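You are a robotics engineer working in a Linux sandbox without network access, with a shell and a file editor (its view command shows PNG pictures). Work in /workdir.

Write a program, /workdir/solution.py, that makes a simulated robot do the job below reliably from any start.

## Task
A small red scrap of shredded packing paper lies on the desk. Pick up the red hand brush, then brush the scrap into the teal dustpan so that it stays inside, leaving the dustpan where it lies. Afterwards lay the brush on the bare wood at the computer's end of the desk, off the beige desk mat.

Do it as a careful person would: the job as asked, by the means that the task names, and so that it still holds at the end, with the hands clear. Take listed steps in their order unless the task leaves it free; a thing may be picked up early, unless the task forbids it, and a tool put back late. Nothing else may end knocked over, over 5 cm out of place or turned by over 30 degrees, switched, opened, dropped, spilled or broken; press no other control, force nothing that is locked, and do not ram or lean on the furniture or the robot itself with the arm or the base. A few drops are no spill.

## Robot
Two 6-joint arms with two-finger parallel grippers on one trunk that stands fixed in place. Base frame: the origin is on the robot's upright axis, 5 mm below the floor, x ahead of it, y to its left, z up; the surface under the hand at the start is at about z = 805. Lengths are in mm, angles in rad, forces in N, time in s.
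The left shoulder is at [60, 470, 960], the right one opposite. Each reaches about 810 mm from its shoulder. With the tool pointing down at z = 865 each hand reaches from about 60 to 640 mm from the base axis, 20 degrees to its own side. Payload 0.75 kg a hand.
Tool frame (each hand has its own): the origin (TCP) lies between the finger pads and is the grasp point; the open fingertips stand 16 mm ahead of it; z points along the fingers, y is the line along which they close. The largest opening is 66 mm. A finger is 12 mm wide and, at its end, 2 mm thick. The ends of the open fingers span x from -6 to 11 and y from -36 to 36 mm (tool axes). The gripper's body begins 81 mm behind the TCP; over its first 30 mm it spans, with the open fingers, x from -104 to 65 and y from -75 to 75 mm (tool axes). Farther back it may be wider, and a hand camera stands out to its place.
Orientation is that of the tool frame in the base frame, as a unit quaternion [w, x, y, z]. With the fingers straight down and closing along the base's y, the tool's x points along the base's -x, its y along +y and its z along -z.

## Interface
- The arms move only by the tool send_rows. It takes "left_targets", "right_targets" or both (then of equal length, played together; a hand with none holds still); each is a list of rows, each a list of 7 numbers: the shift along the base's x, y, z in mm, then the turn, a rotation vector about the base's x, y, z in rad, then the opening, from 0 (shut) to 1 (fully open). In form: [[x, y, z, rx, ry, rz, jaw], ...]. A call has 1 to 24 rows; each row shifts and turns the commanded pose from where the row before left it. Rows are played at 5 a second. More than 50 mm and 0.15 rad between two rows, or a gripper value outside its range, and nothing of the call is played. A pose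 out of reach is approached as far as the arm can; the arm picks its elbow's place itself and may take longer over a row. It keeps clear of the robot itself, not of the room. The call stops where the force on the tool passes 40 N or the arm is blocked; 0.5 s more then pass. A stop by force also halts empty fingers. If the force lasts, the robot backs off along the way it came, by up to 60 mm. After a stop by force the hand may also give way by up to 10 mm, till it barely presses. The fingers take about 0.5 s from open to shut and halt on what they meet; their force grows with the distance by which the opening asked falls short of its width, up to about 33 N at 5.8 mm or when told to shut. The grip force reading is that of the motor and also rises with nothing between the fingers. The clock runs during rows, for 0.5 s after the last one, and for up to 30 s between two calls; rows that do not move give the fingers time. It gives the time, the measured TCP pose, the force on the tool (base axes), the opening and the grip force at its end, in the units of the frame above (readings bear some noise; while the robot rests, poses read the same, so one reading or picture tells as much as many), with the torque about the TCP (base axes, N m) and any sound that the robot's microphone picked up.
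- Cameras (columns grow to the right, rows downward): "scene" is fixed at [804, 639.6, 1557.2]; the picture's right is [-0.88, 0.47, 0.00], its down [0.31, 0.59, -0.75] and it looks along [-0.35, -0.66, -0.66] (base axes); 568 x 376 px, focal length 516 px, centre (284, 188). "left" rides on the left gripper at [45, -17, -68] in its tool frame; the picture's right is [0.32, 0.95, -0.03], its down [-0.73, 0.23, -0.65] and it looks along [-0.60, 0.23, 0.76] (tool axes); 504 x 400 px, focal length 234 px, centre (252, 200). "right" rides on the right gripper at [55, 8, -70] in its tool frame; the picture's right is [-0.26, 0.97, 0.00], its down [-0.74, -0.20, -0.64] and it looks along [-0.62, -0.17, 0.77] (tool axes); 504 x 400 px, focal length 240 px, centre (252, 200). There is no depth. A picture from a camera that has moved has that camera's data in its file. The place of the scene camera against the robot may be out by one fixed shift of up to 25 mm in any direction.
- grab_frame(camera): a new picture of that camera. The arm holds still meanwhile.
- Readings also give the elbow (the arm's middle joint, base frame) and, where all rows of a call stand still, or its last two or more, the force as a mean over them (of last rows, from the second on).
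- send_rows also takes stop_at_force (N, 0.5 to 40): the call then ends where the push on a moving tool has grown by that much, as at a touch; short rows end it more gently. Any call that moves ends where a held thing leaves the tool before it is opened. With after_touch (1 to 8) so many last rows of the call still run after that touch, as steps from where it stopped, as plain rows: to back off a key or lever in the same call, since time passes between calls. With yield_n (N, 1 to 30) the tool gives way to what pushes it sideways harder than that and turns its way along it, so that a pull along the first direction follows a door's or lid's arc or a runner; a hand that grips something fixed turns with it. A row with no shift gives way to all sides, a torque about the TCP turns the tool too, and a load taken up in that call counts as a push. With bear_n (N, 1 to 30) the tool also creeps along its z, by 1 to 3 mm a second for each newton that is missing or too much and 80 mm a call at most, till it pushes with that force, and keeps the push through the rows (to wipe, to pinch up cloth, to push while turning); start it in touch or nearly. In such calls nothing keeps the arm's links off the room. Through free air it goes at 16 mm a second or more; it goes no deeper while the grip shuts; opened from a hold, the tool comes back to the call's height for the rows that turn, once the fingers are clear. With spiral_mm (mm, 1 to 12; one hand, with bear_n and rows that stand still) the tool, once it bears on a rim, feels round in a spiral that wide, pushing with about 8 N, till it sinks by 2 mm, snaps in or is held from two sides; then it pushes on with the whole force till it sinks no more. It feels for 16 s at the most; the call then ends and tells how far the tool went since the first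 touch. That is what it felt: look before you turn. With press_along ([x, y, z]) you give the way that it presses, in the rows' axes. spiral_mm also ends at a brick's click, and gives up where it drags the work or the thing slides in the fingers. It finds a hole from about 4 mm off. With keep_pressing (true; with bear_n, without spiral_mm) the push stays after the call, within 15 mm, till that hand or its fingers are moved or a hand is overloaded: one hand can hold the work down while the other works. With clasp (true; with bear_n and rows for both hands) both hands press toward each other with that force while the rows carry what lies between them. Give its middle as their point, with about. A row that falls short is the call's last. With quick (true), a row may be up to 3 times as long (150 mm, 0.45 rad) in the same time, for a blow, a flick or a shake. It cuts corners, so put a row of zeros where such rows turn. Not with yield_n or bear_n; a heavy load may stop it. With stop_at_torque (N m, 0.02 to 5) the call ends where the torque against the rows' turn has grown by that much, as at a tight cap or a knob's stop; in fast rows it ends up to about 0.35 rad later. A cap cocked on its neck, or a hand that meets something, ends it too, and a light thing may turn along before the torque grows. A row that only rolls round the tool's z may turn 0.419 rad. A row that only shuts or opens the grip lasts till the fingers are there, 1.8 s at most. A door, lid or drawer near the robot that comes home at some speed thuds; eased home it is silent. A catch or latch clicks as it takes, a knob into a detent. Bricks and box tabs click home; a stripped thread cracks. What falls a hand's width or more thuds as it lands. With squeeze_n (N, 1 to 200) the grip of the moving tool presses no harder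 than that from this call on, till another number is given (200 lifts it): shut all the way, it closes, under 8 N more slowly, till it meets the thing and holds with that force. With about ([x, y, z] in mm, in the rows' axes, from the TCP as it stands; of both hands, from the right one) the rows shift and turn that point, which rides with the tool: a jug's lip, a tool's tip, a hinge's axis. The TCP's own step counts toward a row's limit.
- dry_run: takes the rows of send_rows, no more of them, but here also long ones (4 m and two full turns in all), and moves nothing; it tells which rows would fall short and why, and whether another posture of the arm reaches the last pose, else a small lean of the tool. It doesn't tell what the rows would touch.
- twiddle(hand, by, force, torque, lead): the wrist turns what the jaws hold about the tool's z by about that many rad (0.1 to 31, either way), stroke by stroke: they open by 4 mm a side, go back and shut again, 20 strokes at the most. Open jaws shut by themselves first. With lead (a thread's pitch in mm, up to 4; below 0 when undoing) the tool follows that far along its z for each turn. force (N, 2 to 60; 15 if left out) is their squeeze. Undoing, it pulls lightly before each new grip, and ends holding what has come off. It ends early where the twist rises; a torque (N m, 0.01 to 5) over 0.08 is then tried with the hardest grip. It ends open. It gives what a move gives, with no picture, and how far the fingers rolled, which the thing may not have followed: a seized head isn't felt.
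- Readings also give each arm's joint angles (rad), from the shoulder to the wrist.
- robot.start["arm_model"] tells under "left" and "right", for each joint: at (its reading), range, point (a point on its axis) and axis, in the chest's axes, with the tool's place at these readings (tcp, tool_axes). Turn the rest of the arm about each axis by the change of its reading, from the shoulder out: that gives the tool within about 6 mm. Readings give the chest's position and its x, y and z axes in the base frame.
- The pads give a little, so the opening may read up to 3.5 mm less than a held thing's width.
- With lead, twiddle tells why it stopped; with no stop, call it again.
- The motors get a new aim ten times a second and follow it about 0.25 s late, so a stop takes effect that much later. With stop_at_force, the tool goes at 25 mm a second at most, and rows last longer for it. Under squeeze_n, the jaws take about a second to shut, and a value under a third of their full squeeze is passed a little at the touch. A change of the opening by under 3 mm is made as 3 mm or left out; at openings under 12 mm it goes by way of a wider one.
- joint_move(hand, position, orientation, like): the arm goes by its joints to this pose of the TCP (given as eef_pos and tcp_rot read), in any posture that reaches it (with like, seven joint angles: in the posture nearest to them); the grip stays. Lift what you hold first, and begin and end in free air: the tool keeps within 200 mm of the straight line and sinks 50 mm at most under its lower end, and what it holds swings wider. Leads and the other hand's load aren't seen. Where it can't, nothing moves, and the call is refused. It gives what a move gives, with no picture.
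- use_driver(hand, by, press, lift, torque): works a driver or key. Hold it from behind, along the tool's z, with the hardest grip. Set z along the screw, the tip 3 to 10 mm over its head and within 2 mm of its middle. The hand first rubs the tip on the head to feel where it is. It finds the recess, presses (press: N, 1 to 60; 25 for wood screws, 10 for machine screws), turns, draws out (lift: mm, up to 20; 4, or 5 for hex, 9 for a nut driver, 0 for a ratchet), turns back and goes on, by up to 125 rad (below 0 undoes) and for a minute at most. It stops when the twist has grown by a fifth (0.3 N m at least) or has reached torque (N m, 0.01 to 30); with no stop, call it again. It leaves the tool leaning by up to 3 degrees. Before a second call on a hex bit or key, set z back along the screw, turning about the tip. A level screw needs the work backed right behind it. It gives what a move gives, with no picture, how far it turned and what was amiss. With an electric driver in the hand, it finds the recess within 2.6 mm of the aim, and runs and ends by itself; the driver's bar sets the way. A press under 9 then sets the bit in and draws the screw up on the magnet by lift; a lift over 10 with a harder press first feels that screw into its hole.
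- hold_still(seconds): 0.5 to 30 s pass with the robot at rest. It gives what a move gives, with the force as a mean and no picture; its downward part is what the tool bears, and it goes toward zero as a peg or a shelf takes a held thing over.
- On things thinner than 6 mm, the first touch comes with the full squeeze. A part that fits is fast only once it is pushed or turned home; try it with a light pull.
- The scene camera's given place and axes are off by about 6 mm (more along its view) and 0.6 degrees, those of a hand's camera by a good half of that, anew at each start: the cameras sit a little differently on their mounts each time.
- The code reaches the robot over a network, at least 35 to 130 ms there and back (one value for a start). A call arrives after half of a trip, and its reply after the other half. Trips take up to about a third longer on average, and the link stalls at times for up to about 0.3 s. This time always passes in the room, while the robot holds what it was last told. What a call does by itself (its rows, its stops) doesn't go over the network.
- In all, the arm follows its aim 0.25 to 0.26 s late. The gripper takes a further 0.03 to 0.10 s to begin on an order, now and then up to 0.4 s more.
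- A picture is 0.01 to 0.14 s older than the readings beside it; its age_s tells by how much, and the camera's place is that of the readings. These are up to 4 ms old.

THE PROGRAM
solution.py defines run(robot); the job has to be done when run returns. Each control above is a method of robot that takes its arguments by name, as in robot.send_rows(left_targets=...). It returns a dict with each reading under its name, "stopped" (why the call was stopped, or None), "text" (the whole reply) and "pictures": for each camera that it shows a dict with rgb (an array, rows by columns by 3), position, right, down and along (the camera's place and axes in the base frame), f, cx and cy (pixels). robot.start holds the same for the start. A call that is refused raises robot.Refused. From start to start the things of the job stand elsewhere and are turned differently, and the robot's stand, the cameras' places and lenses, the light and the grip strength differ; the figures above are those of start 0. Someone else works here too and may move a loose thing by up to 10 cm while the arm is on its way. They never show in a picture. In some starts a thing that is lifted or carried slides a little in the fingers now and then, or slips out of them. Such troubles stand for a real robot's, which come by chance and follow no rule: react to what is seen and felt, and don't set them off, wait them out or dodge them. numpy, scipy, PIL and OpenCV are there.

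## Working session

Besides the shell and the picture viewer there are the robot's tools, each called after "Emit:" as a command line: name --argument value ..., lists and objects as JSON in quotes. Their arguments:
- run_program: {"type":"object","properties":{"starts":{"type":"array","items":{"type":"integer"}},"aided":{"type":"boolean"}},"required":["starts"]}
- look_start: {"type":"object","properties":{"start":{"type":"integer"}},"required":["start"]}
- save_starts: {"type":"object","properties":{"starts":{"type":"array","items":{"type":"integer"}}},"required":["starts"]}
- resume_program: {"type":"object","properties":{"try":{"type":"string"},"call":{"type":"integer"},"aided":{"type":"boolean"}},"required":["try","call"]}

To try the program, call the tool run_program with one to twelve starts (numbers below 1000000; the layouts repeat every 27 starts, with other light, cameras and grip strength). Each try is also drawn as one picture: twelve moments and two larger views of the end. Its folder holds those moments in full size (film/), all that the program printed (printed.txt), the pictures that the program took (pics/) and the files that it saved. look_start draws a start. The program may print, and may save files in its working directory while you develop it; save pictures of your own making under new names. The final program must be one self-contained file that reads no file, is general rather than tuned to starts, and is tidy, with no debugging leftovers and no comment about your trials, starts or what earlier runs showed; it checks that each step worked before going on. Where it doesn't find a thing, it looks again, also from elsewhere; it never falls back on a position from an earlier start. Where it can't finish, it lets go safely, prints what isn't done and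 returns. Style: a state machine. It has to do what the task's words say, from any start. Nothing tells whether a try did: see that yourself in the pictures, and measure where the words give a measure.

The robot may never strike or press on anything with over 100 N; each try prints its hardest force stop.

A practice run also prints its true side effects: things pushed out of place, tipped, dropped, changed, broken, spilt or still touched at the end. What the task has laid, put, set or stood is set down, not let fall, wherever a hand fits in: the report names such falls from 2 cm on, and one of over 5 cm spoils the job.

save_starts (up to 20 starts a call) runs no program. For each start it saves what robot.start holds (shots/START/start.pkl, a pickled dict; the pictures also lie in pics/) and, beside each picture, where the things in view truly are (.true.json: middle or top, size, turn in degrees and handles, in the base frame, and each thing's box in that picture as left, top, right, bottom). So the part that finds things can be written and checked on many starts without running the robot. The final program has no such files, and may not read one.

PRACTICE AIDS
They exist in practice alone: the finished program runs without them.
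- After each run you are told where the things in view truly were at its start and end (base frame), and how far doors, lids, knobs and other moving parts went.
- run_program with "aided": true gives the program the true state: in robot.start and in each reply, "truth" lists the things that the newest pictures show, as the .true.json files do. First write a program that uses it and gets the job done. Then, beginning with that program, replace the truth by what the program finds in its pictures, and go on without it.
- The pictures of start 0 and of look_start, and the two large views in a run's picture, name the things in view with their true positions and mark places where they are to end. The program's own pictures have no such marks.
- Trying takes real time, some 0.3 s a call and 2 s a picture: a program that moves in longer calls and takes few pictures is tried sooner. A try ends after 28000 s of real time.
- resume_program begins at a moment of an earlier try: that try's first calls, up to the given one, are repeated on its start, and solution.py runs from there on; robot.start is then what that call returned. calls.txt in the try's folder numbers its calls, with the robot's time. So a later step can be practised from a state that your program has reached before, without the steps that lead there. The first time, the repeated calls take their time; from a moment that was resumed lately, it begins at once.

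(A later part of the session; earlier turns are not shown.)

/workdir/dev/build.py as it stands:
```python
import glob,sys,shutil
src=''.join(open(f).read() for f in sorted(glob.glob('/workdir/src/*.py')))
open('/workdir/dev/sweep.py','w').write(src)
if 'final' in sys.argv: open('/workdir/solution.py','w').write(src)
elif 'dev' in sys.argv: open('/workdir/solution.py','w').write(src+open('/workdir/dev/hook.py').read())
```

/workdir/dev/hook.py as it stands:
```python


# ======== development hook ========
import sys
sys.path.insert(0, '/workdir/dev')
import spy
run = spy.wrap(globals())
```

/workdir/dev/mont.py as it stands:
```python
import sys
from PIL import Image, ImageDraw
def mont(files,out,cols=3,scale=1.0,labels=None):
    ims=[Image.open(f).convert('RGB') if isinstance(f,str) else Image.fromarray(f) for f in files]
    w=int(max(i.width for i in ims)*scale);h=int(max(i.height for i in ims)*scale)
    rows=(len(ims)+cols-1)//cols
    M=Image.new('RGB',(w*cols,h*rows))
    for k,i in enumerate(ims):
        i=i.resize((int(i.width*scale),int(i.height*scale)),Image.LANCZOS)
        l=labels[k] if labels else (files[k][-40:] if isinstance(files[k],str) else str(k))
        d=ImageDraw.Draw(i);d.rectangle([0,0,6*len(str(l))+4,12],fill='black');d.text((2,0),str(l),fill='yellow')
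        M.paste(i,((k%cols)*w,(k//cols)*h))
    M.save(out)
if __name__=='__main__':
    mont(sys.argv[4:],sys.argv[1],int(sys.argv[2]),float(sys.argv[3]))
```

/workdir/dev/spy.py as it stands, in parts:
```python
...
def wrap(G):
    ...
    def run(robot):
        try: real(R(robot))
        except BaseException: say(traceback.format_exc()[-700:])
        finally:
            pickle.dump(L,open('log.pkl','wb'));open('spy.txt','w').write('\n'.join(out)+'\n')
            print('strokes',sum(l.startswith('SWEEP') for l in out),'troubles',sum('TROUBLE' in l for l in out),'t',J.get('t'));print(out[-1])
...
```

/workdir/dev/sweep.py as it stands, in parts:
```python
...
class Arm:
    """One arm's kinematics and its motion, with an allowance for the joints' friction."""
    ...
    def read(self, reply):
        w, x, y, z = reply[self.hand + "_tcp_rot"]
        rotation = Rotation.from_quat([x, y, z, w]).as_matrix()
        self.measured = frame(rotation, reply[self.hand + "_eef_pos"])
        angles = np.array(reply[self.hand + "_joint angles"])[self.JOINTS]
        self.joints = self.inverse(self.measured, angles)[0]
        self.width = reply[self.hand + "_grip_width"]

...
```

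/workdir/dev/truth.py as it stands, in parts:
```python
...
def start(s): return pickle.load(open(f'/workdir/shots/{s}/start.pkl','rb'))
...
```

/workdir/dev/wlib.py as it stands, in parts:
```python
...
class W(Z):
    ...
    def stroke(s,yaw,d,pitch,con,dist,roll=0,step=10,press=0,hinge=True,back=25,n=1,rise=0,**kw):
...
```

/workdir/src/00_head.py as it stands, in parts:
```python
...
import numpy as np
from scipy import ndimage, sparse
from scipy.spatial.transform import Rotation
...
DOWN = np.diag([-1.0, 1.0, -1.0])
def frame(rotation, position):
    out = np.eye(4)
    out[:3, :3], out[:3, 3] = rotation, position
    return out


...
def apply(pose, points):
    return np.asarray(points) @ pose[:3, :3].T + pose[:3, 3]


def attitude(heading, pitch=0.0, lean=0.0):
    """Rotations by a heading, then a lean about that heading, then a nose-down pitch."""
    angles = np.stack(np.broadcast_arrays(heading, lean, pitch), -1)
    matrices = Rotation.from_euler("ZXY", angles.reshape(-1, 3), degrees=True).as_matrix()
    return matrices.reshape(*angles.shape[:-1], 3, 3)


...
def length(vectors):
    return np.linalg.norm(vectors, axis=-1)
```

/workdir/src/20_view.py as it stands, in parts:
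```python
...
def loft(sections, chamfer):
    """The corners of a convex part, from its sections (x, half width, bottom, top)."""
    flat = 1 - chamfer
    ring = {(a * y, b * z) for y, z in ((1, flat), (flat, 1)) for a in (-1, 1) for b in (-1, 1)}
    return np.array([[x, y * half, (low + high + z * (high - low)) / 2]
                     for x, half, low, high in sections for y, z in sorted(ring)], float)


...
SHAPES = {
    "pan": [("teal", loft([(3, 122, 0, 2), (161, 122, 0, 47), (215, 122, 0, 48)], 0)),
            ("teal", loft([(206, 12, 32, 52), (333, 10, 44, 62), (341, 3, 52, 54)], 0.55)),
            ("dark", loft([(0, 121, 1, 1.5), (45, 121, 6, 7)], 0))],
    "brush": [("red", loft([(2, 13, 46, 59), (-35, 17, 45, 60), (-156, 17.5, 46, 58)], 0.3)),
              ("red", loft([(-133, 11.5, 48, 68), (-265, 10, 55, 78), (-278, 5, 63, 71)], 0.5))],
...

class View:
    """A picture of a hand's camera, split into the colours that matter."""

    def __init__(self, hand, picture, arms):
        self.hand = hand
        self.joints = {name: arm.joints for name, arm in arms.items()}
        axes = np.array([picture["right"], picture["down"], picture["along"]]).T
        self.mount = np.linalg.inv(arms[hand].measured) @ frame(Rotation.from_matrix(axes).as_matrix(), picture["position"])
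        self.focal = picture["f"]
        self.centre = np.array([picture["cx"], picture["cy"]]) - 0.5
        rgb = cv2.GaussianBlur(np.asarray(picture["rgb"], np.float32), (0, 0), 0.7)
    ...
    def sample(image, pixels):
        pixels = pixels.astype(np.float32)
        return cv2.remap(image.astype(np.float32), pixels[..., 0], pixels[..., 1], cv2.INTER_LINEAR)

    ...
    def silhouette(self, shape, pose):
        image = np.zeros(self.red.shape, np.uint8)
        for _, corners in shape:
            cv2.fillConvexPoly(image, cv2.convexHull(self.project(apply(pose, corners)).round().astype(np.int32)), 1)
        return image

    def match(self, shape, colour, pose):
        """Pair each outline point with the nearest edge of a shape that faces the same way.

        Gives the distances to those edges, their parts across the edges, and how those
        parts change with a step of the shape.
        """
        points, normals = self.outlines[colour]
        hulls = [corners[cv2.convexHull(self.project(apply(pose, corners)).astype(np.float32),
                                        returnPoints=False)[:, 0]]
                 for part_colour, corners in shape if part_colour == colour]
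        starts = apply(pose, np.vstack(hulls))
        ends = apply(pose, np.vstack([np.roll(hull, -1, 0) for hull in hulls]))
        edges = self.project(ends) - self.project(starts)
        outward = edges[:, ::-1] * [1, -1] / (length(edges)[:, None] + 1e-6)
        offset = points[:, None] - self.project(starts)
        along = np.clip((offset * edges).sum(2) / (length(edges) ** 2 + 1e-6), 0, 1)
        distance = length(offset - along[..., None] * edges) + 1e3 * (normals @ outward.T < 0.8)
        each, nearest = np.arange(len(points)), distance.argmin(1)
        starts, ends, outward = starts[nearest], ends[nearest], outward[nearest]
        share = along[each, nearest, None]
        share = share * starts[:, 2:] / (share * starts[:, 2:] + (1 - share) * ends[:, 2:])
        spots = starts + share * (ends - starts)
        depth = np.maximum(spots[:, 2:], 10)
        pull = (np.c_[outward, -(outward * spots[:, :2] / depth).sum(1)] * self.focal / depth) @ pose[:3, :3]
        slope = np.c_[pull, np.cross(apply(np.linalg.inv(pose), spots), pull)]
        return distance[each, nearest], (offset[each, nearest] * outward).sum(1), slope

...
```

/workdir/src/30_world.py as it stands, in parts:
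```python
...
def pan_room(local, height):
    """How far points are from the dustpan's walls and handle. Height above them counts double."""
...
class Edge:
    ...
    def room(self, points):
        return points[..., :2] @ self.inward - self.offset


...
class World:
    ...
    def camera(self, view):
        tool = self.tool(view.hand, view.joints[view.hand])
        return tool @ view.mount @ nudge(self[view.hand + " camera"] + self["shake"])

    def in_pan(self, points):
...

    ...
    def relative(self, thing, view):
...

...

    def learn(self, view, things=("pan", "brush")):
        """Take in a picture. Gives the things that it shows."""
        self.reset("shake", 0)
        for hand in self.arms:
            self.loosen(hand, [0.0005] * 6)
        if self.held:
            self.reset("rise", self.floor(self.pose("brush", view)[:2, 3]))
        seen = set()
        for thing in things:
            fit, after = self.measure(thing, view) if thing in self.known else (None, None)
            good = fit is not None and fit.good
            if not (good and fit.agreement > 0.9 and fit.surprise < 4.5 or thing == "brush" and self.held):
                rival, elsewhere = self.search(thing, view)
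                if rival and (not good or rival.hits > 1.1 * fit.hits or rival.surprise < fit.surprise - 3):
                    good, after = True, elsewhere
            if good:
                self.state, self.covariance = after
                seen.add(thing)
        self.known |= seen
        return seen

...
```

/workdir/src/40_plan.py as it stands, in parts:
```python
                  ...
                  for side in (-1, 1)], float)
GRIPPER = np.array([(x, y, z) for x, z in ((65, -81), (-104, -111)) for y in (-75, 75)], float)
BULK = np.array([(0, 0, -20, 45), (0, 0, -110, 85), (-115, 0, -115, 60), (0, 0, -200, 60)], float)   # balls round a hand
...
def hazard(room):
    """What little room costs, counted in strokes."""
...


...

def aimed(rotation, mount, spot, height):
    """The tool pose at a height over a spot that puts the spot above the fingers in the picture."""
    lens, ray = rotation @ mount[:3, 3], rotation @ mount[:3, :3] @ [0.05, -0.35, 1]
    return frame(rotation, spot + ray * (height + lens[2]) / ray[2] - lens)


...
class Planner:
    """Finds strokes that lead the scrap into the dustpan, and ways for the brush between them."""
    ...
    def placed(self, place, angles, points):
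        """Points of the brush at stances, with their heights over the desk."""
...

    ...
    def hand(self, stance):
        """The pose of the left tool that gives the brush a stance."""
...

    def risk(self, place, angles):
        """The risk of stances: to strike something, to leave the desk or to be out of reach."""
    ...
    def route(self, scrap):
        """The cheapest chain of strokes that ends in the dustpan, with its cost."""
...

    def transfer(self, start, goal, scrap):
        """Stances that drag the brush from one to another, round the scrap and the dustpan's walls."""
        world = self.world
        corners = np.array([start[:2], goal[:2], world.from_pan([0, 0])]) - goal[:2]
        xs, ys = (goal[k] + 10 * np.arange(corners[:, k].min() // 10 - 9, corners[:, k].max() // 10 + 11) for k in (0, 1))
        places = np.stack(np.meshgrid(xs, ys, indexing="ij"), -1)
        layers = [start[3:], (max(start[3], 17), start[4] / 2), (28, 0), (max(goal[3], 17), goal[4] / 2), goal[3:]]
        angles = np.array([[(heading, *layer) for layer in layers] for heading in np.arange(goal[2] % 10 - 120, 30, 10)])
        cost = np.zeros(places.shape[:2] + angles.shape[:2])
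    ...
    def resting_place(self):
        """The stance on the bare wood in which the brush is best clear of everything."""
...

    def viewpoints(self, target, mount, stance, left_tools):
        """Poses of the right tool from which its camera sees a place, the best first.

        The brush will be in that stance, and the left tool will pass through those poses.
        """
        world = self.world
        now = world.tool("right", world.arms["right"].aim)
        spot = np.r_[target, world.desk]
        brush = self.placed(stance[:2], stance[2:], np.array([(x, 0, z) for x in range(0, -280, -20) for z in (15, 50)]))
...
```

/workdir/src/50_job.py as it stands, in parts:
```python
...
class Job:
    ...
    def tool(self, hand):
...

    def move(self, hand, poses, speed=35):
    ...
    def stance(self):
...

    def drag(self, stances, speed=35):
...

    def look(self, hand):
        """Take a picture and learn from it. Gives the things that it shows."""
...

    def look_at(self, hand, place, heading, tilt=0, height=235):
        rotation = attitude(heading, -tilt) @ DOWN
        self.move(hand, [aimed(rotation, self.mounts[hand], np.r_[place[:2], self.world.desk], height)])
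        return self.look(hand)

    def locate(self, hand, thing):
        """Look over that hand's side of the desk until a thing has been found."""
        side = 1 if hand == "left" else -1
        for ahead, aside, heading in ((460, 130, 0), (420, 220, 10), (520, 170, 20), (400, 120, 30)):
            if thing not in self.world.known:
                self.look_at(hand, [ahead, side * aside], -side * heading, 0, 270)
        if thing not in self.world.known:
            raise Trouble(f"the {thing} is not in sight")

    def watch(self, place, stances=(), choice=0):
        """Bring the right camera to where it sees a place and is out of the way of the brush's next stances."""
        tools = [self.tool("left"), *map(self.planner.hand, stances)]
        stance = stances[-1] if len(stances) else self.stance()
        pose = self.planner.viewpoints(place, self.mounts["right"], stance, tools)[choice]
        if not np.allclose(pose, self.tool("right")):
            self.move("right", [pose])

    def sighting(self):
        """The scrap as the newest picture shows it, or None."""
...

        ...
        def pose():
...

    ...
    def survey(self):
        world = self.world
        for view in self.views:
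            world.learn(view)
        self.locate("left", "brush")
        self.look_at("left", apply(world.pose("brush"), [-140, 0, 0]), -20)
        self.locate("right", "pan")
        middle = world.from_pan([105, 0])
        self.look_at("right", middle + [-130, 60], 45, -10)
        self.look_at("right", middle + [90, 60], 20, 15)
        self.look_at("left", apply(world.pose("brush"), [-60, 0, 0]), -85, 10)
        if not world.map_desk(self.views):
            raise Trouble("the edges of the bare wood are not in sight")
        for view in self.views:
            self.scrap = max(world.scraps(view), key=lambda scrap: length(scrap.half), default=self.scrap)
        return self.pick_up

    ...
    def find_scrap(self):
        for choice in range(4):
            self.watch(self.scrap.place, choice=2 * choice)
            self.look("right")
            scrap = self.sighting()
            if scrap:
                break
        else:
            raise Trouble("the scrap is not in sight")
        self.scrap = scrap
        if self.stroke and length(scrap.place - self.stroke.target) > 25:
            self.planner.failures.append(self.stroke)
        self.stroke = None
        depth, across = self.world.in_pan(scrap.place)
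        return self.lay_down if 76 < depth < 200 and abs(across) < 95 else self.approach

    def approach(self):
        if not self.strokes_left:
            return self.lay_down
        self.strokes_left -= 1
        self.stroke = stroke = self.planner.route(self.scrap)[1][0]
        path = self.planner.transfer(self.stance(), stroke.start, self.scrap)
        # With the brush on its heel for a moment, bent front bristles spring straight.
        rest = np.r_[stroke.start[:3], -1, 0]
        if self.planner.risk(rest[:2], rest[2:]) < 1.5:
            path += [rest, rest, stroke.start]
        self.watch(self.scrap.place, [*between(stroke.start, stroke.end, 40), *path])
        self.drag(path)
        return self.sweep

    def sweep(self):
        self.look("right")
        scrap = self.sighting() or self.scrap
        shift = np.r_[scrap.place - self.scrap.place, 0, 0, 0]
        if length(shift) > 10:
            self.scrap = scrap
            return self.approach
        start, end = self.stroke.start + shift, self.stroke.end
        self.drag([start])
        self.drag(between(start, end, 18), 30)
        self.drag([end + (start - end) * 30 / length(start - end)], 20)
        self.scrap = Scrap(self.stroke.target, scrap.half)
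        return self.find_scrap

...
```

Emit:
run_program --starts '[15,1]' --aided true

```text
start 15: the program ran to its end; ended at 64 s after 44 calls; force stops 0; side effects: hand brush is still touched; picture: runs/022_start15/film.png
truly, at the start (base frame, mm): hand brush middle [417.0, 192.0, 839.0], turned -83.0 degrees; paper shred middle [354.0, -172.0, 799.0], turned -19.0 degrees; dustpan top [522.0, -122.0, 803.0], turned -173.0 degrees; standing desk right end top [536.0, -57.0, 798.0], turned -83.0 degrees; dustpan middle [560.0, -118.0, 829.0], turned -173.0 degrees; computer glass door middle [576.0, -444.0, 923.0], turned to 0.0 degrees (shut 0.0, open 100.0); mouse middle [554.0, 329.0, 821.0], turned -95.0 degrees; desk keyboard second control key middle [527.0, 474.0, 827.0], slid to -0.0 (shut 0.0, open 4.0)
truly, at the end (base frame, mm): hand brush middle [457.0, -50.0, 849.0], turned -78.0 degrees; paper shred middle [503.0, -149.0, 803.0], turned -85.0 degrees; dustpan top [522.0, -122.0, 803.0], turned -173.0 degrees; standing desk right end top [536.0, -57.0, 798.0], turned -83.0 degrees; dustpan middle [560.0, -118.0, 830.0], turned -173.0 degrees; mouse middle [554.0, 329.0, 821.0], turned -95.0 degrees; mouse scroll wheel middle [583.0, 320.0, 828.0], turned to -0.0 degrees (shut 0.0, open 360.0); desk keyboard second control key middle [527.0, 474.0, 828.0], slid to -0.0 (shut 0.0, open 4.0); spare keyboard middle [774.0, 323.0, 887.0], turned -83.0 degrees; computer glass door middle [576.0, -444.0, 923.0], turned to 0.0 degrees (shut 0.0, open 100.0); keycap box middle [869.0, -8.0, 852.0], turned -90.0 degrees; desk keyboard second shift key middle [544.0, 491.0, 827.0], slid to -0.0 (shut 0.0, open 4.0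); desk keyboard menu key middle [524.0, 497.0, 828.0], slid to -0.0 (shut 0.0, open 4.0); desk keyboard enter key middle [563.0, 489.0, 827.0], slid to -0.0 (shut 0.0, open 4.0); desk keyboard backslash key middle [583.0, 485.0, 828.0], slid to -0.0 (shut 0.0, open 4.0)
truly, parts that move: computer glass door turns from 0 (shut) to 100 (open) degrees: 0 at the start, 0 to 0 on the way, 0 at the end; desk keyboard second control key slides from 0 (shut) to 4 (open) mm: -0 at the start, -0 to -0 on the way, -0 at the end; desk keyboard menu key slides from 0 (shut) to 4 (open) mm: -0 at the start, -0 to -0 on the way, -0 at the end; desk keyboard second shift key slides from 0 (shut) to 4 (open) mm: -0 at the start, -0 to -0 on the way, -0 at the end; desk keyboard enter key slides from 0 (shut) to 4 (open) mm: -0 at the start, -0 to -0 on the way, -0 at the end; desk keyboard function key slides from 0 (shut) to 4 (open) mm: -0 at the start, -0 to -0 on the way, -0 at the end; desk keyboard backslash key slides from 0 (shut) to 4 (open) mm: -0 at the start, -0 to -0 on the way, -0 at the end; desk keyboard slash key slides from 0 (shut) to 4 (open) mm: -0 at the start, -0 to -0 on the way, -0 at the end
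strokes 1 troubles 1 t 63.7
Traceback (most recent call last):
  File "/workdir/dev/spy.py", line 68, in run
    try: real(R(robot))
         ~~~~^^^^^^^^^^
  File "solution.py", line 1047, in run
    state = state()
  File "/workdir/dev/spy.py", line 42, in g
    try: r=f(job)
           ~^^^^^
  File "solution.py", line 989, in find_scrap
    raise Trouble("the scrap is not in sight")
<run_path>.Trouble: the scrap is not in sight

start 1: the program ran to its end; ended at 4 s after 4 calls; force stops 0; side effects: none; picture: runs/022_start1/film.png
truly, at the start (base frame, mm): hand brush middle [414.0, 236.0, 844.0], turned -84.0 degrees; paper shred middle [320.0, -16.0, 804.0], turned -54.0 degrees; dustpan top [525.0, -73.0, 807.0], turned 174.0 degrees; standing desk right end top [530.0, -14.0, 802.0], turned -84.0 degrees; desk up button middle [269.0, -86.0, 739.0], slid to -0.0 (shut 0.0, open 2.0); desk down button middle [272.0, -115.0, 739.0], slid to -0.0 (shut 0.0, open 2.0); desk sitting height button middle [275.0, -144.0, 739.0], slid to -0.0 (shut 0.0, open 2.0); desk standing height button middle [278.0, -173.0, 739.0], slid to -0.0 (shut 0.0, open 2.0); dustpan middle [563.0, -78.0, 834.0], turned 174.0 degrees
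truly, at the end (base frame, mm): hand brush middle [414.0, 236.0, 844.0], turned -84.0 degrees; paper shred middle [320.0, -16.0, 804.0], turned -54.0 degrees; dustpan top [525.0, -73.0, 807.0], turned 174.0 degrees; standing desk right end top [530.0, -14.0, 802.0], turned -84.0 degrees; dustpan middle [563.0, -78.0, 834.0], turned 174.0 degrees; mouse middle [552.0, 372.0, 825.0], turned -96.0 degrees; computer glass door middle [566.0, -402.0, 928.0], turned to 0.0 degrees (shut 0.0, open 100.0); desk keyboard second control key middle [528.0, 516.0, 832.0], slid to -0.0 (shut 0.0, open 4.0); monitor power button middle [786.0, 314.0, 1014.0], slid to -0.0 (shut 0.0, open 2.0); desk keyboard second shift key middle [545.0, 533.0, 832.0], slid to -0.0 (shut 0.0, open 4.0); desk keyboard enter key middle [564.0, 531.0, 831.0], slid to -0.0 (shut 0.0, open 4.0); desk keyboard backslash key middle [584.0, 527.0, 832.0], slid to -0.0 (shut 0.0, open 4.0); spare keyboard middle [773.0, 363.0, 892.0], turned -84.0 degrees; desk keyboard backspace key middle [602.0, 534.0, 832.0], slid to -0.0 (shut 0.0, open 4.0); desk keyboard close-bracket key middle [581.0, 550.0, 832.0], slid to -0.0 (shut 0.0, open 4.0)
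truly, parts that move: desk up button slides from 0 (shut) to 2 (open) mm: -0 at the start, -0 to -0 on the way, -0 at the end; desk down button slides from 0 (shut) to 2 (open) mm: -0 at the start, -0 to -0 on the way, -0 at the end; desk sitting height button slides from 0 (shut) to 2 (open) mm: -0 at the start, -0 to -0 on the way, -0 at the end; desk standing height button slides from 0 (shut) to 2 (open) mm: -0 at the start, -0 to -0 on the way, -0 at the end; monitor power button slides from 0 (shut) to 2 (open) mm: -0 at the start, -0 to -0 on the way, -0 at the end; desk keyboard menu key slides from 0 (shut) to 4 (open) mm: -0 at the start, -0 to -0 on the way, -0 at the end; desk keyboard second shift key slides from 0 (shut) to 4 (open) mm: -0 at the start, -0 to -0 on the way, -0 at the end; desk keyboard function key slides from 0 (shut) to 4 (open) mm: -0 at the start, -0 to -0 on the way, -0 at the end
strokes 0 troubles 1 t 3.9
  File "solution.py", line 1047, in run
    state = state()
  File "/workdir/dev/spy.py", line 42, in g
    try: r=f(job)
           ~^^^^^
  File "solution.py", line 952, in survey
    self.look_at("right", middle + [-130, 60], 45, -10)
    ~~~~~~~~~~~~^^^^^^^^^^^^^^^^^^^^^^^^^^^^^^^^^^^^^^^
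  File "solution.py", line 894, in look_at
    self.move(hand, [aimed(rotation, self.mounts[hand], np.r_[place[:2], self.world.desk], height)])
    ~~~~~~~~~^^^^^^^^^^^^^^^^^^^^^^^^^^^^^^^^^^^^^^^^^^^^^^^^^^^^^^^^^^^^^^^^^^^^^^^^^^^^^^^^^^^^^^^
  File "solution.py", line 864, in move
    raise Trouble(f"a pose is out of the {hand} arm's reach")
<run_path>.Trouble: a pose is out of the right arm's reach
```

```bash
cd /workdir; wc -l src/* solution.py; cat runs/022_start15/spy.txt | head -40; head -5 runs/022_start1/spy.txt; cd runs/022_start15/pics; python /workdir/dev/mont.py /workdir/dev/m.png 4 .9 $(ls *.png | grep -v ^000)
```

```text
    81 src/00_head.py
    89 src/10_arm.py
   150 src/20_view.py
   265 src/30_world.py
   246 src/40_plan.py
   216 src/50_job.py
  1054 solution.py
  2101 total
SURVEY @0 t0
    pic 0 l b found-b(229 0.99 0.7)
    pic 0 r p b(0 0.00 0.0) found-p(235 0.99 0.7)
    pic 2 l bp b(245 0.99 1.1) p(85 0.97 1.0)
    pic 4 r bp b(89 1.00 1.1) p(192 0.98 1.7)
    pic 6 r p b(0 0.00 0.0) p(288 0.98 1.5)
    pic 8 l bp b(185 0.98 1.8) p(131 0.98 1.6)
   -> S[-41 -28]  TRUE S[-40 -28 a154 t0] dpan[0 0 0] berr[1 1 z0 y-0.8] 
PICK_UP @8 t9
    pic 10 l bp b(233 0.96 1.6) p(151 0.84 1.6)
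TAKE_HANDLE @19 t22
    pic 21 l bp b(199 0.90 1.2) p(129 0.84 1.3)
   -> S[-42 -28]  TRUE S[-40 -28 a154 t0] dpan[0 0 0] berr[-2 3 z0 y-0.7] grip[-253 0 63 0 0] w21.2
FIND_SCRAP @27 t31
    pic 29 r bp b(76 1.00 1.0) p(203 0.98 2.2) sc[-41 -28 L24]
   -> S[-41 -28]  TRUE S[-40 -28 a154 t0] dpan[0 0 0] berr[1 2 z-1 y0.3] grip[-254 0 62 0 0] w21.2
APPROACH @29 t33
    plan 1.5 0.8s | phi88 h-76 p4 a-36 ->[105 -15] +0
   -> S[-41 -28]  TRUE S[-40 -28 a154 t0] dpan[0 0 0] berr[-2 2 z0 y-1.4] grip[-254 0 62 0 0] w21.2
SWEEP @32 t47
    pic 33 r bp b(146 0.86 1.3) p(73 0.98 1.4) sc[-38 -28 L18]
   -> S[104 -15]  TRUE S[111 -24 a88 t0] dpan[0 0 0] berr[2 3 z-1 y1.7] grip[-254 0 61 1 1] w21.2
FIND_SCRAP @36 t52
    pic 38 r b b(116 1.00 2.0) p(269 0.55 1.6)
    pic 40 r b b(191 0.96 2.1) p(207 0.41 2.2)
    pic 42 r b b(135 1.00 2.8) p(295 0.53 1.4)
    pic 44 r b b(85 0.96 1.2) p(160 0.48 2.2)
   TROUBLE the scrap is not in sight  TRUE S[111 -24 a88 t0] dpan[0 0 0] berr[2 1 z1 y-0.0]
Traceback (most recent call last):
  File "/workdir/dev/spy.py", line 68, in run
    try: real(R(robot))
         ~~~~^^^^^^^^^^
  File "solution.py", line 1047, in run
    state = state()
  File "/workdir/dev/spy.py", line 42, in g
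    try: r=f(job)
           ~^^^^^
  File "solution.py", line 989, in find_scrap
    raise Trouble("the scrap is not in sight")
<run_path>.Trouble: the scrap is not in sight
SURVEY @0 t0
    pic 0 l b found-b(146 1.00 0.8)
    pic 0 r b b(76 0.98 1.9)
    pic 2 l b b(302 0.97 1.8)
    pic 4 r p b(0 0.00 0.0) found-p(239 0.99 2.3)
```

View /workdir/dev/m.png

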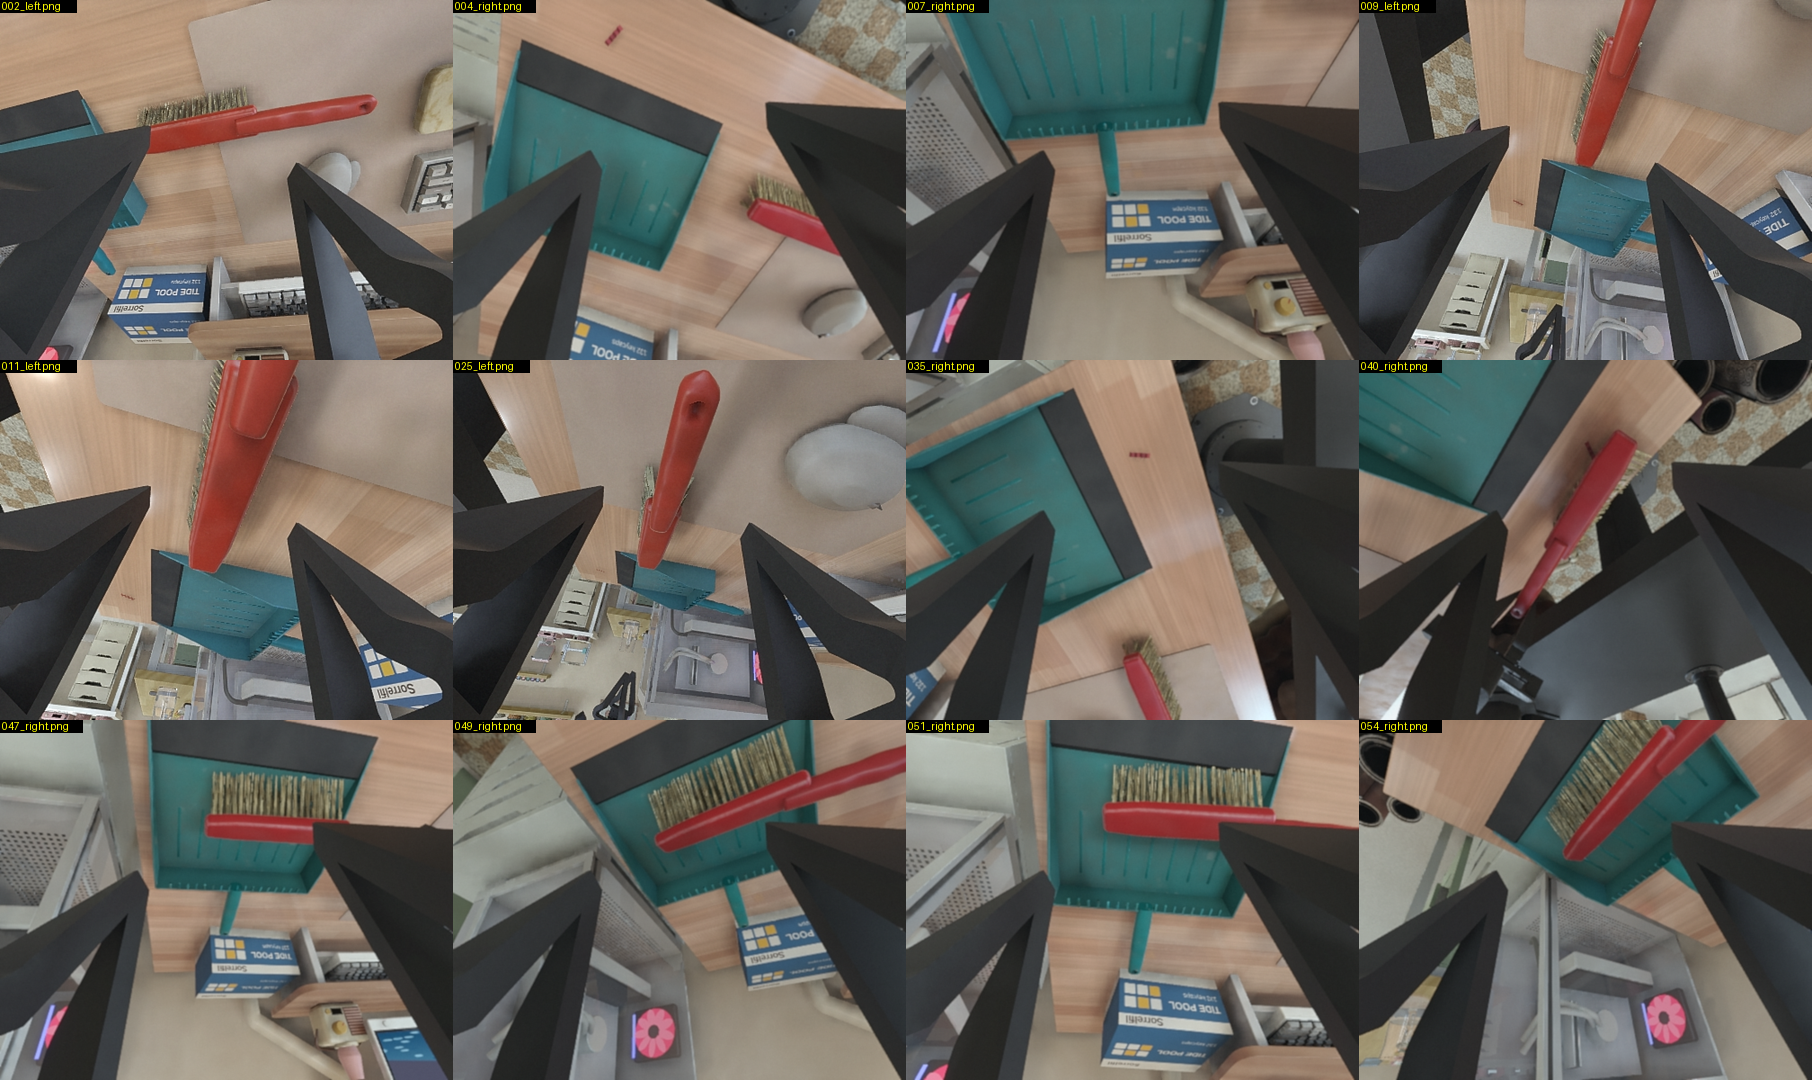

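```bash
cd /workdir && python - <<'E'
p='src/40_plan.py';s=open(p).read()
a=s.index("    def viewpoints(self")
s=s[:a]+'''    def viewpoint(self, target, mount, stance, left_tools, shunned):
        """The pose of the right tool from which its camera best sees a place.

        The left tool will pass through the given poses and leave the brush in that stance.
        The camera keeps away from the shunned places.
        """
        world = self.world
        now, spot = world.tool("right", world.arms["right"].aim), np.r_[target, world.desk]
        heading, pitch, lean, column, row, height = np.random.default_rng(0).uniform(
            [-100, -35, -35, -0.5, -0.6, 215], [75, 40, 35, 0.5, 0.2, 300], (4000, 6)).T
        tools = np.concatenate([[now], aimed(attitude(heading, pitch, lean) @ DOWN, mount, spot, height, column, row)])
        cameras, bulk = tools @ mount, apply(tools, BULK[:, :3])
        lenses, radii = cameras[:, :3, 3], BULK[:, 3]
        brush = self.placed(stance[:2], stance[2:], SPINE) + [0, 0, world.desk]
        left = apply(np.array(left_tools), BULK[:, :3])

        def gap(points, balls):
            return (length(points[..., None, :] - balls) - radii).min(-1)

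        points = apply(np.linalg.inv(cameras), np.vstack([spot, apply(world.pose("pan"), SHAPES["pan"][0][1]), brush[1:20:2]]))
        x, y = np.moveaxis(points[..., :2] / np.maximum(points[..., 2:], 10), -1, 0)
        margin = np.min([1 - np.abs(x), 0.8 - np.abs(y), np.maximum(-0.35 - y, 0.3 - np.abs(x - 0.1))], 0)
        rise = np.arange(8, 200, 8.0)
        sight = spot + rise[:, None] * ((lenses - spot) / (lenses - spot)[:, 2:])[:, None]
        free = np.min([pan_room(world.in_pan(sight), rise), length(sight[:, :12, None] - brush).min((1, 2))[:, None] - 20 + 0 * rise,
                       gap(sight, left[-1])], (0, 2))
        passage = np.linspace(bulk[0], bulk, 5)[1:]
        rooms = (self.REACH - 15 - length(bulk[:, -1] - world.arms["right"].shoulder),
                 (world.end.room(bulk) + 45 - radii).min(1), (world.shelf.room(bulk) - radii).min(1),
                 (gap(passage, left[0]) - radii).min((0, 2)) - 20,
                 np.min([gap(bulk, balls) - radii for balls in left], (0, 2)) - 20)
        cost = 5 * sum(map(hazard, rooms)) + hazard(np.maximum(free / 2, -2)) + hazard(np.maximum(60 * margin[:, 0], -4))
        cost += length(points[:, 0]) / 150 + 2 * (margin[:, 1:] < 0).mean(1)
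        cost[1:] += 0.3 + length(bulk[1:] - bulk[0]).max(1) / 400
        for place in shunned:
            cost += 4 * np.exp(-length(lenses - place) / 100)
        return tools[cost.argmin()]

'''
s=s.replace('''def aimed(rotation, mount, spot, height):
    """The tool pose at a height over a spot that puts the spot above the fingers in the picture."""
    lens, ray = rotation @ mount[:3, 3], rotation @ mount[:3, :3] @ [0.05, -0.35, 1]
    return frame(rotation, spot + ray * (height + lens[2]) / ray[2] - lens)
''','''def aimed(rotation, mount, spot, height, column=0.0, row=-0.35):
    """Tool poses at a height over a spot that put it at a place in the picture, given in focal lengths."""
    sight = np.stack(np.broadcast_arrays(column, row, 1.0), -1) @ mount[:3, :3].T
    lens, ray = rotation @ mount[:3, 3], (rotation @ sight[..., None])[..., 0]
    return frame(rotation, spot + ray * ((height + lens[..., 2]) / np.minimum(ray[..., 2], -0.1))[..., None] - lens)
''')
s=s.replace('''GRIPPER = np''','''SPINE = np.array([(x, 0, z) for x in range(0, -280, -15) for z in (15, 50)], float)
GRIPPER = np''')
s=s.replace('''    def transfer(self''','''    def withdrawal(self, stroke):
        """The stance after a stroke that frees the scrap and lets the camera see it."""
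        back = (stroke.start - stroke.end) / length(stroke.start - stroke.end)
        upright = np.r_[stroke.end[:3], stroke.end[3] + 8, 0]
        options = np.array([upright + 50 * back, upright + 35 * back, stroke.end + 60 * back, stroke.end + 30 * back])
        return options[np.argmin(self.risk(options[:, :2], options[:, 2:]) + [0, 0.5, 1, 2])]

    def transfer(self''')
open(p,'w').write(s)

p='src/00_head.py';s=open(p).read()
s=s.replace('''    out = np.eye(4)
    out[:3, :3], out[:3, 3] = rotation, position
''','''    out = np.tile(np.eye(4), (*np.shape(rotation)[:-2], 1, 1))
    out[..., :3, :3], out[..., :3, 3] = rotation, position
''').replace("return np.asarray(points) @ pose[:3, :3].T + pose[:3, 3]","return np.asarray(points) @ np.swapaxes(pose[..., :3, :3], -1, -2) + (pose[:3, 3] if pose.ndim == 2 else pose[:, None, :3, 3])")
s=s.replace("ndimage, sparse","ndimage")
open(p,'w').write(s)

p='src/20_view.py';s=open(p).read()
s=s.replace('''

class View:''','''TUFTS = [("straw", loft([(6, 22, 0, 48), (-156, 22, 0, 48)], 0))]


class View:''')
s=s.replace('''    def match(self''','''    def hide(self, shape, pose, colours):
        """Forget the outlines of these colours where a shape stands before them."""
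        zone = cv2.dilate(self.silhouette(shape, pose), np.ones((15, 15), np.uint8))
        for colour in colours:
            points, normals = self.outlines[colour]
            kept = self.sample(zone, points[None])[0] == 0 if len(points) else []
            self.outlines[colour] = points[kept], normals[kept]

    def match(self''')
open(p,'w').write(s)

p='src/30_world.py';s=open(p).read()
s=s.replace('def learn(self, view, things=("pan", "brush")):','def learn(self, view):')
s=s.replace('''        for thing in things:
''','''        for thing in ("brush", "pan"):
            if thing == "pan" and "brush" in self.known:
                view.hide(SHAPES["brush"] + TUFTS, self.relative("brush", view), ("teal", "dark"))
''')
open(p,'w').write(s)

p='src/50_job.py';s=open(p).read()
s=s.replace('''    def look_at(self, hand, place, heading, tilt=0, height=235):
        rotation = attitude(heading, -tilt) @ DOWN
        self.move(hand, [aimed(rotation, self.mounts[hand], np.r_[place[:2], self.world.desk], height)])
        return self.look(hand)
''','''    def look_at(self, hand, place, heading, height=235):
        """Look at a place of the desk, as steeply as the arm's reach allows."""
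        poses = aimed(attitude(heading, np.arange(10, -40, -2)) @ DOWN, self.mounts[hand], np.r_[place[:2], self.world.desk], height)
        stretch = length(apply(poses, [[0, 0, -Arm.WRIST]])[:, 0] - self.arms[hand].shoulder)
        self.move(hand, [poses[np.maximum(stretch, Planner.REACH - 25).argmin()]])
        return self.look(hand)
''')
s=s.replace("-side * heading, 0, 270)","-side * heading, 270)").replace("[-130, 60], 45, -10)","[-130, 60], 45)").replace("[90, 60], 20, 15)","[90, 60], 20)").replace("[-60, 0, 0]), -85, 10)","[-60, 0, 0]), -85)")
s=s.replace("def watch(self, place, stances=(), choice=0):","def watch(self, place, stances=(), shunned=()):")
s=s.replace('self.planner.viewpoints(place, self.mounts["right"], stance, tools)[choice]','self.planner.viewpoint(place, self.mounts["right"], stance, tools, shunned)')
s=s.replace('''        for choice in range(4):
            self.watch(self.scrap.place, choice=2 * choice)
            self.look("right")
            scrap = self.sighting()
            if scrap:
                break
''','''        tried = []
        for _ in range(4):
            self.watch(self.scrap.place, shunned=tried)
            self.look("right")
            scrap = self.sighting()
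            if scrap:
                break
            tried.append(self.world.camera(self.views[-1])[:3, 3])
''')
s=s.replace("path += [rest, rest, stroke.start]","path += [rest]")
s=s.replace("self.drag([end + (start - end) * 30 / length(start - end)], 20)","self.drag([self.planner.withdrawal(self.stroke)], 20)")
open(p,'w').write(s)
E
sed -i 's/format_exc()\[-700:\]/format_exc()[-300:]/' dev/spy.py
python dev/build.py dev; cd dev; cat > e13.py <<'E'
from tw import *
import time,cProfile,pstats
w,S=world(16);p=Planner(w);v=View('right',start(16)['pictures']['right'],w.arms)
pr=cProfile.Profile();pr.enable()
t=time.time();c,ch=p.route(S);print(time.time()-t);t=time.time()
st=np.r_[w['brush'][:3],10,0];path=p.transfer(st,ch[0].start,S);print(time.time()-t,np.array(path).round());t=time.time()
print(p.viewpoint(S.place,v.mount,path[-1],[p.hand(k) for k in path],[]));print(time.time()-t);t=time.time()
print(p.resting_place(),time.time()-t)
pr.disable();pstats.Stats(pr).sort_stats('tottime').print_stats(10)
E
python e13.py | cut -c1-150
```

```text
4.466172933578491
1.0951652526855469 [[407.   6. -93.  10.   0.]
 [407.  16. -92.  10.   0.]
 [403.  26. -92.  10.   0.]
 [397.  36. -92.  10.   0.]
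 [387.  46. -92.  10.   0.]
 [377.  56. -89.  12.   0.]
 [367.  66. -82.  18.   0.]
 [357.  73. -76.  24.   0.]
 [347.  76. -72.  28.   0.]
 [337.  76. -69.  28.   0.]
 [327.  73. -62.  28.   0.]
 [317.  66. -52.  28.   0.]
 [307.  56. -42.  24.   0.]
 [300.  46. -32.  21.   0.]
 [300.  36. -22.  15.   0.]
 [307.  26. -12.  12.   0.]]
[[   0.2    1.    -0.2  413.4]
 [   0.8   -0.1    0.5 -123.8]
 [   0.5   -0.3   -0.8 1033.1]
 [   0.     0.     0.     1. ]]
0.18392086029052734
[619.5 -18.   -3.    0.    0. ] 0.5771164894104004
         160774 function calls (160643 primitive calls) in 6.321 seconds

   Ordered by: internal time
   List reduced from 267 to 10 due to restriction <10>

   ncalls  tottime  percall  cumtime  percall filename:lineno(function)
      153    1.687    0.011    1.890    0.012 /workdir/dev/sweep.py:338(pan_room)
      588    0.816    0.001    0.834    0.001 /workdir/dev/sweep.py:421(in_pan)
     1452    0.812    0.001    0.812    0.001 {method 'reduce' of 'numpy.ufunc' objects}
      434    0.771    0.002    0.790    0.002 /workdir/dev/sweep.py:59(attitude)
      284    0.404    0.001    0.706    0.002 /workdir/dev/sweep.py:657(placed)
      100    0.289    0.003    1.637    0.016 /workdir/dev/sweep.py:662(hand_risks)
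       26    0.257    0.010    0.257    0.010 {built-in method scipy.ndimage._nd_image.min_or_max_filter}
     1182    0.220    0.000    0.220    0.000 /workdir/dev/sweep.py:621(hazard)
```

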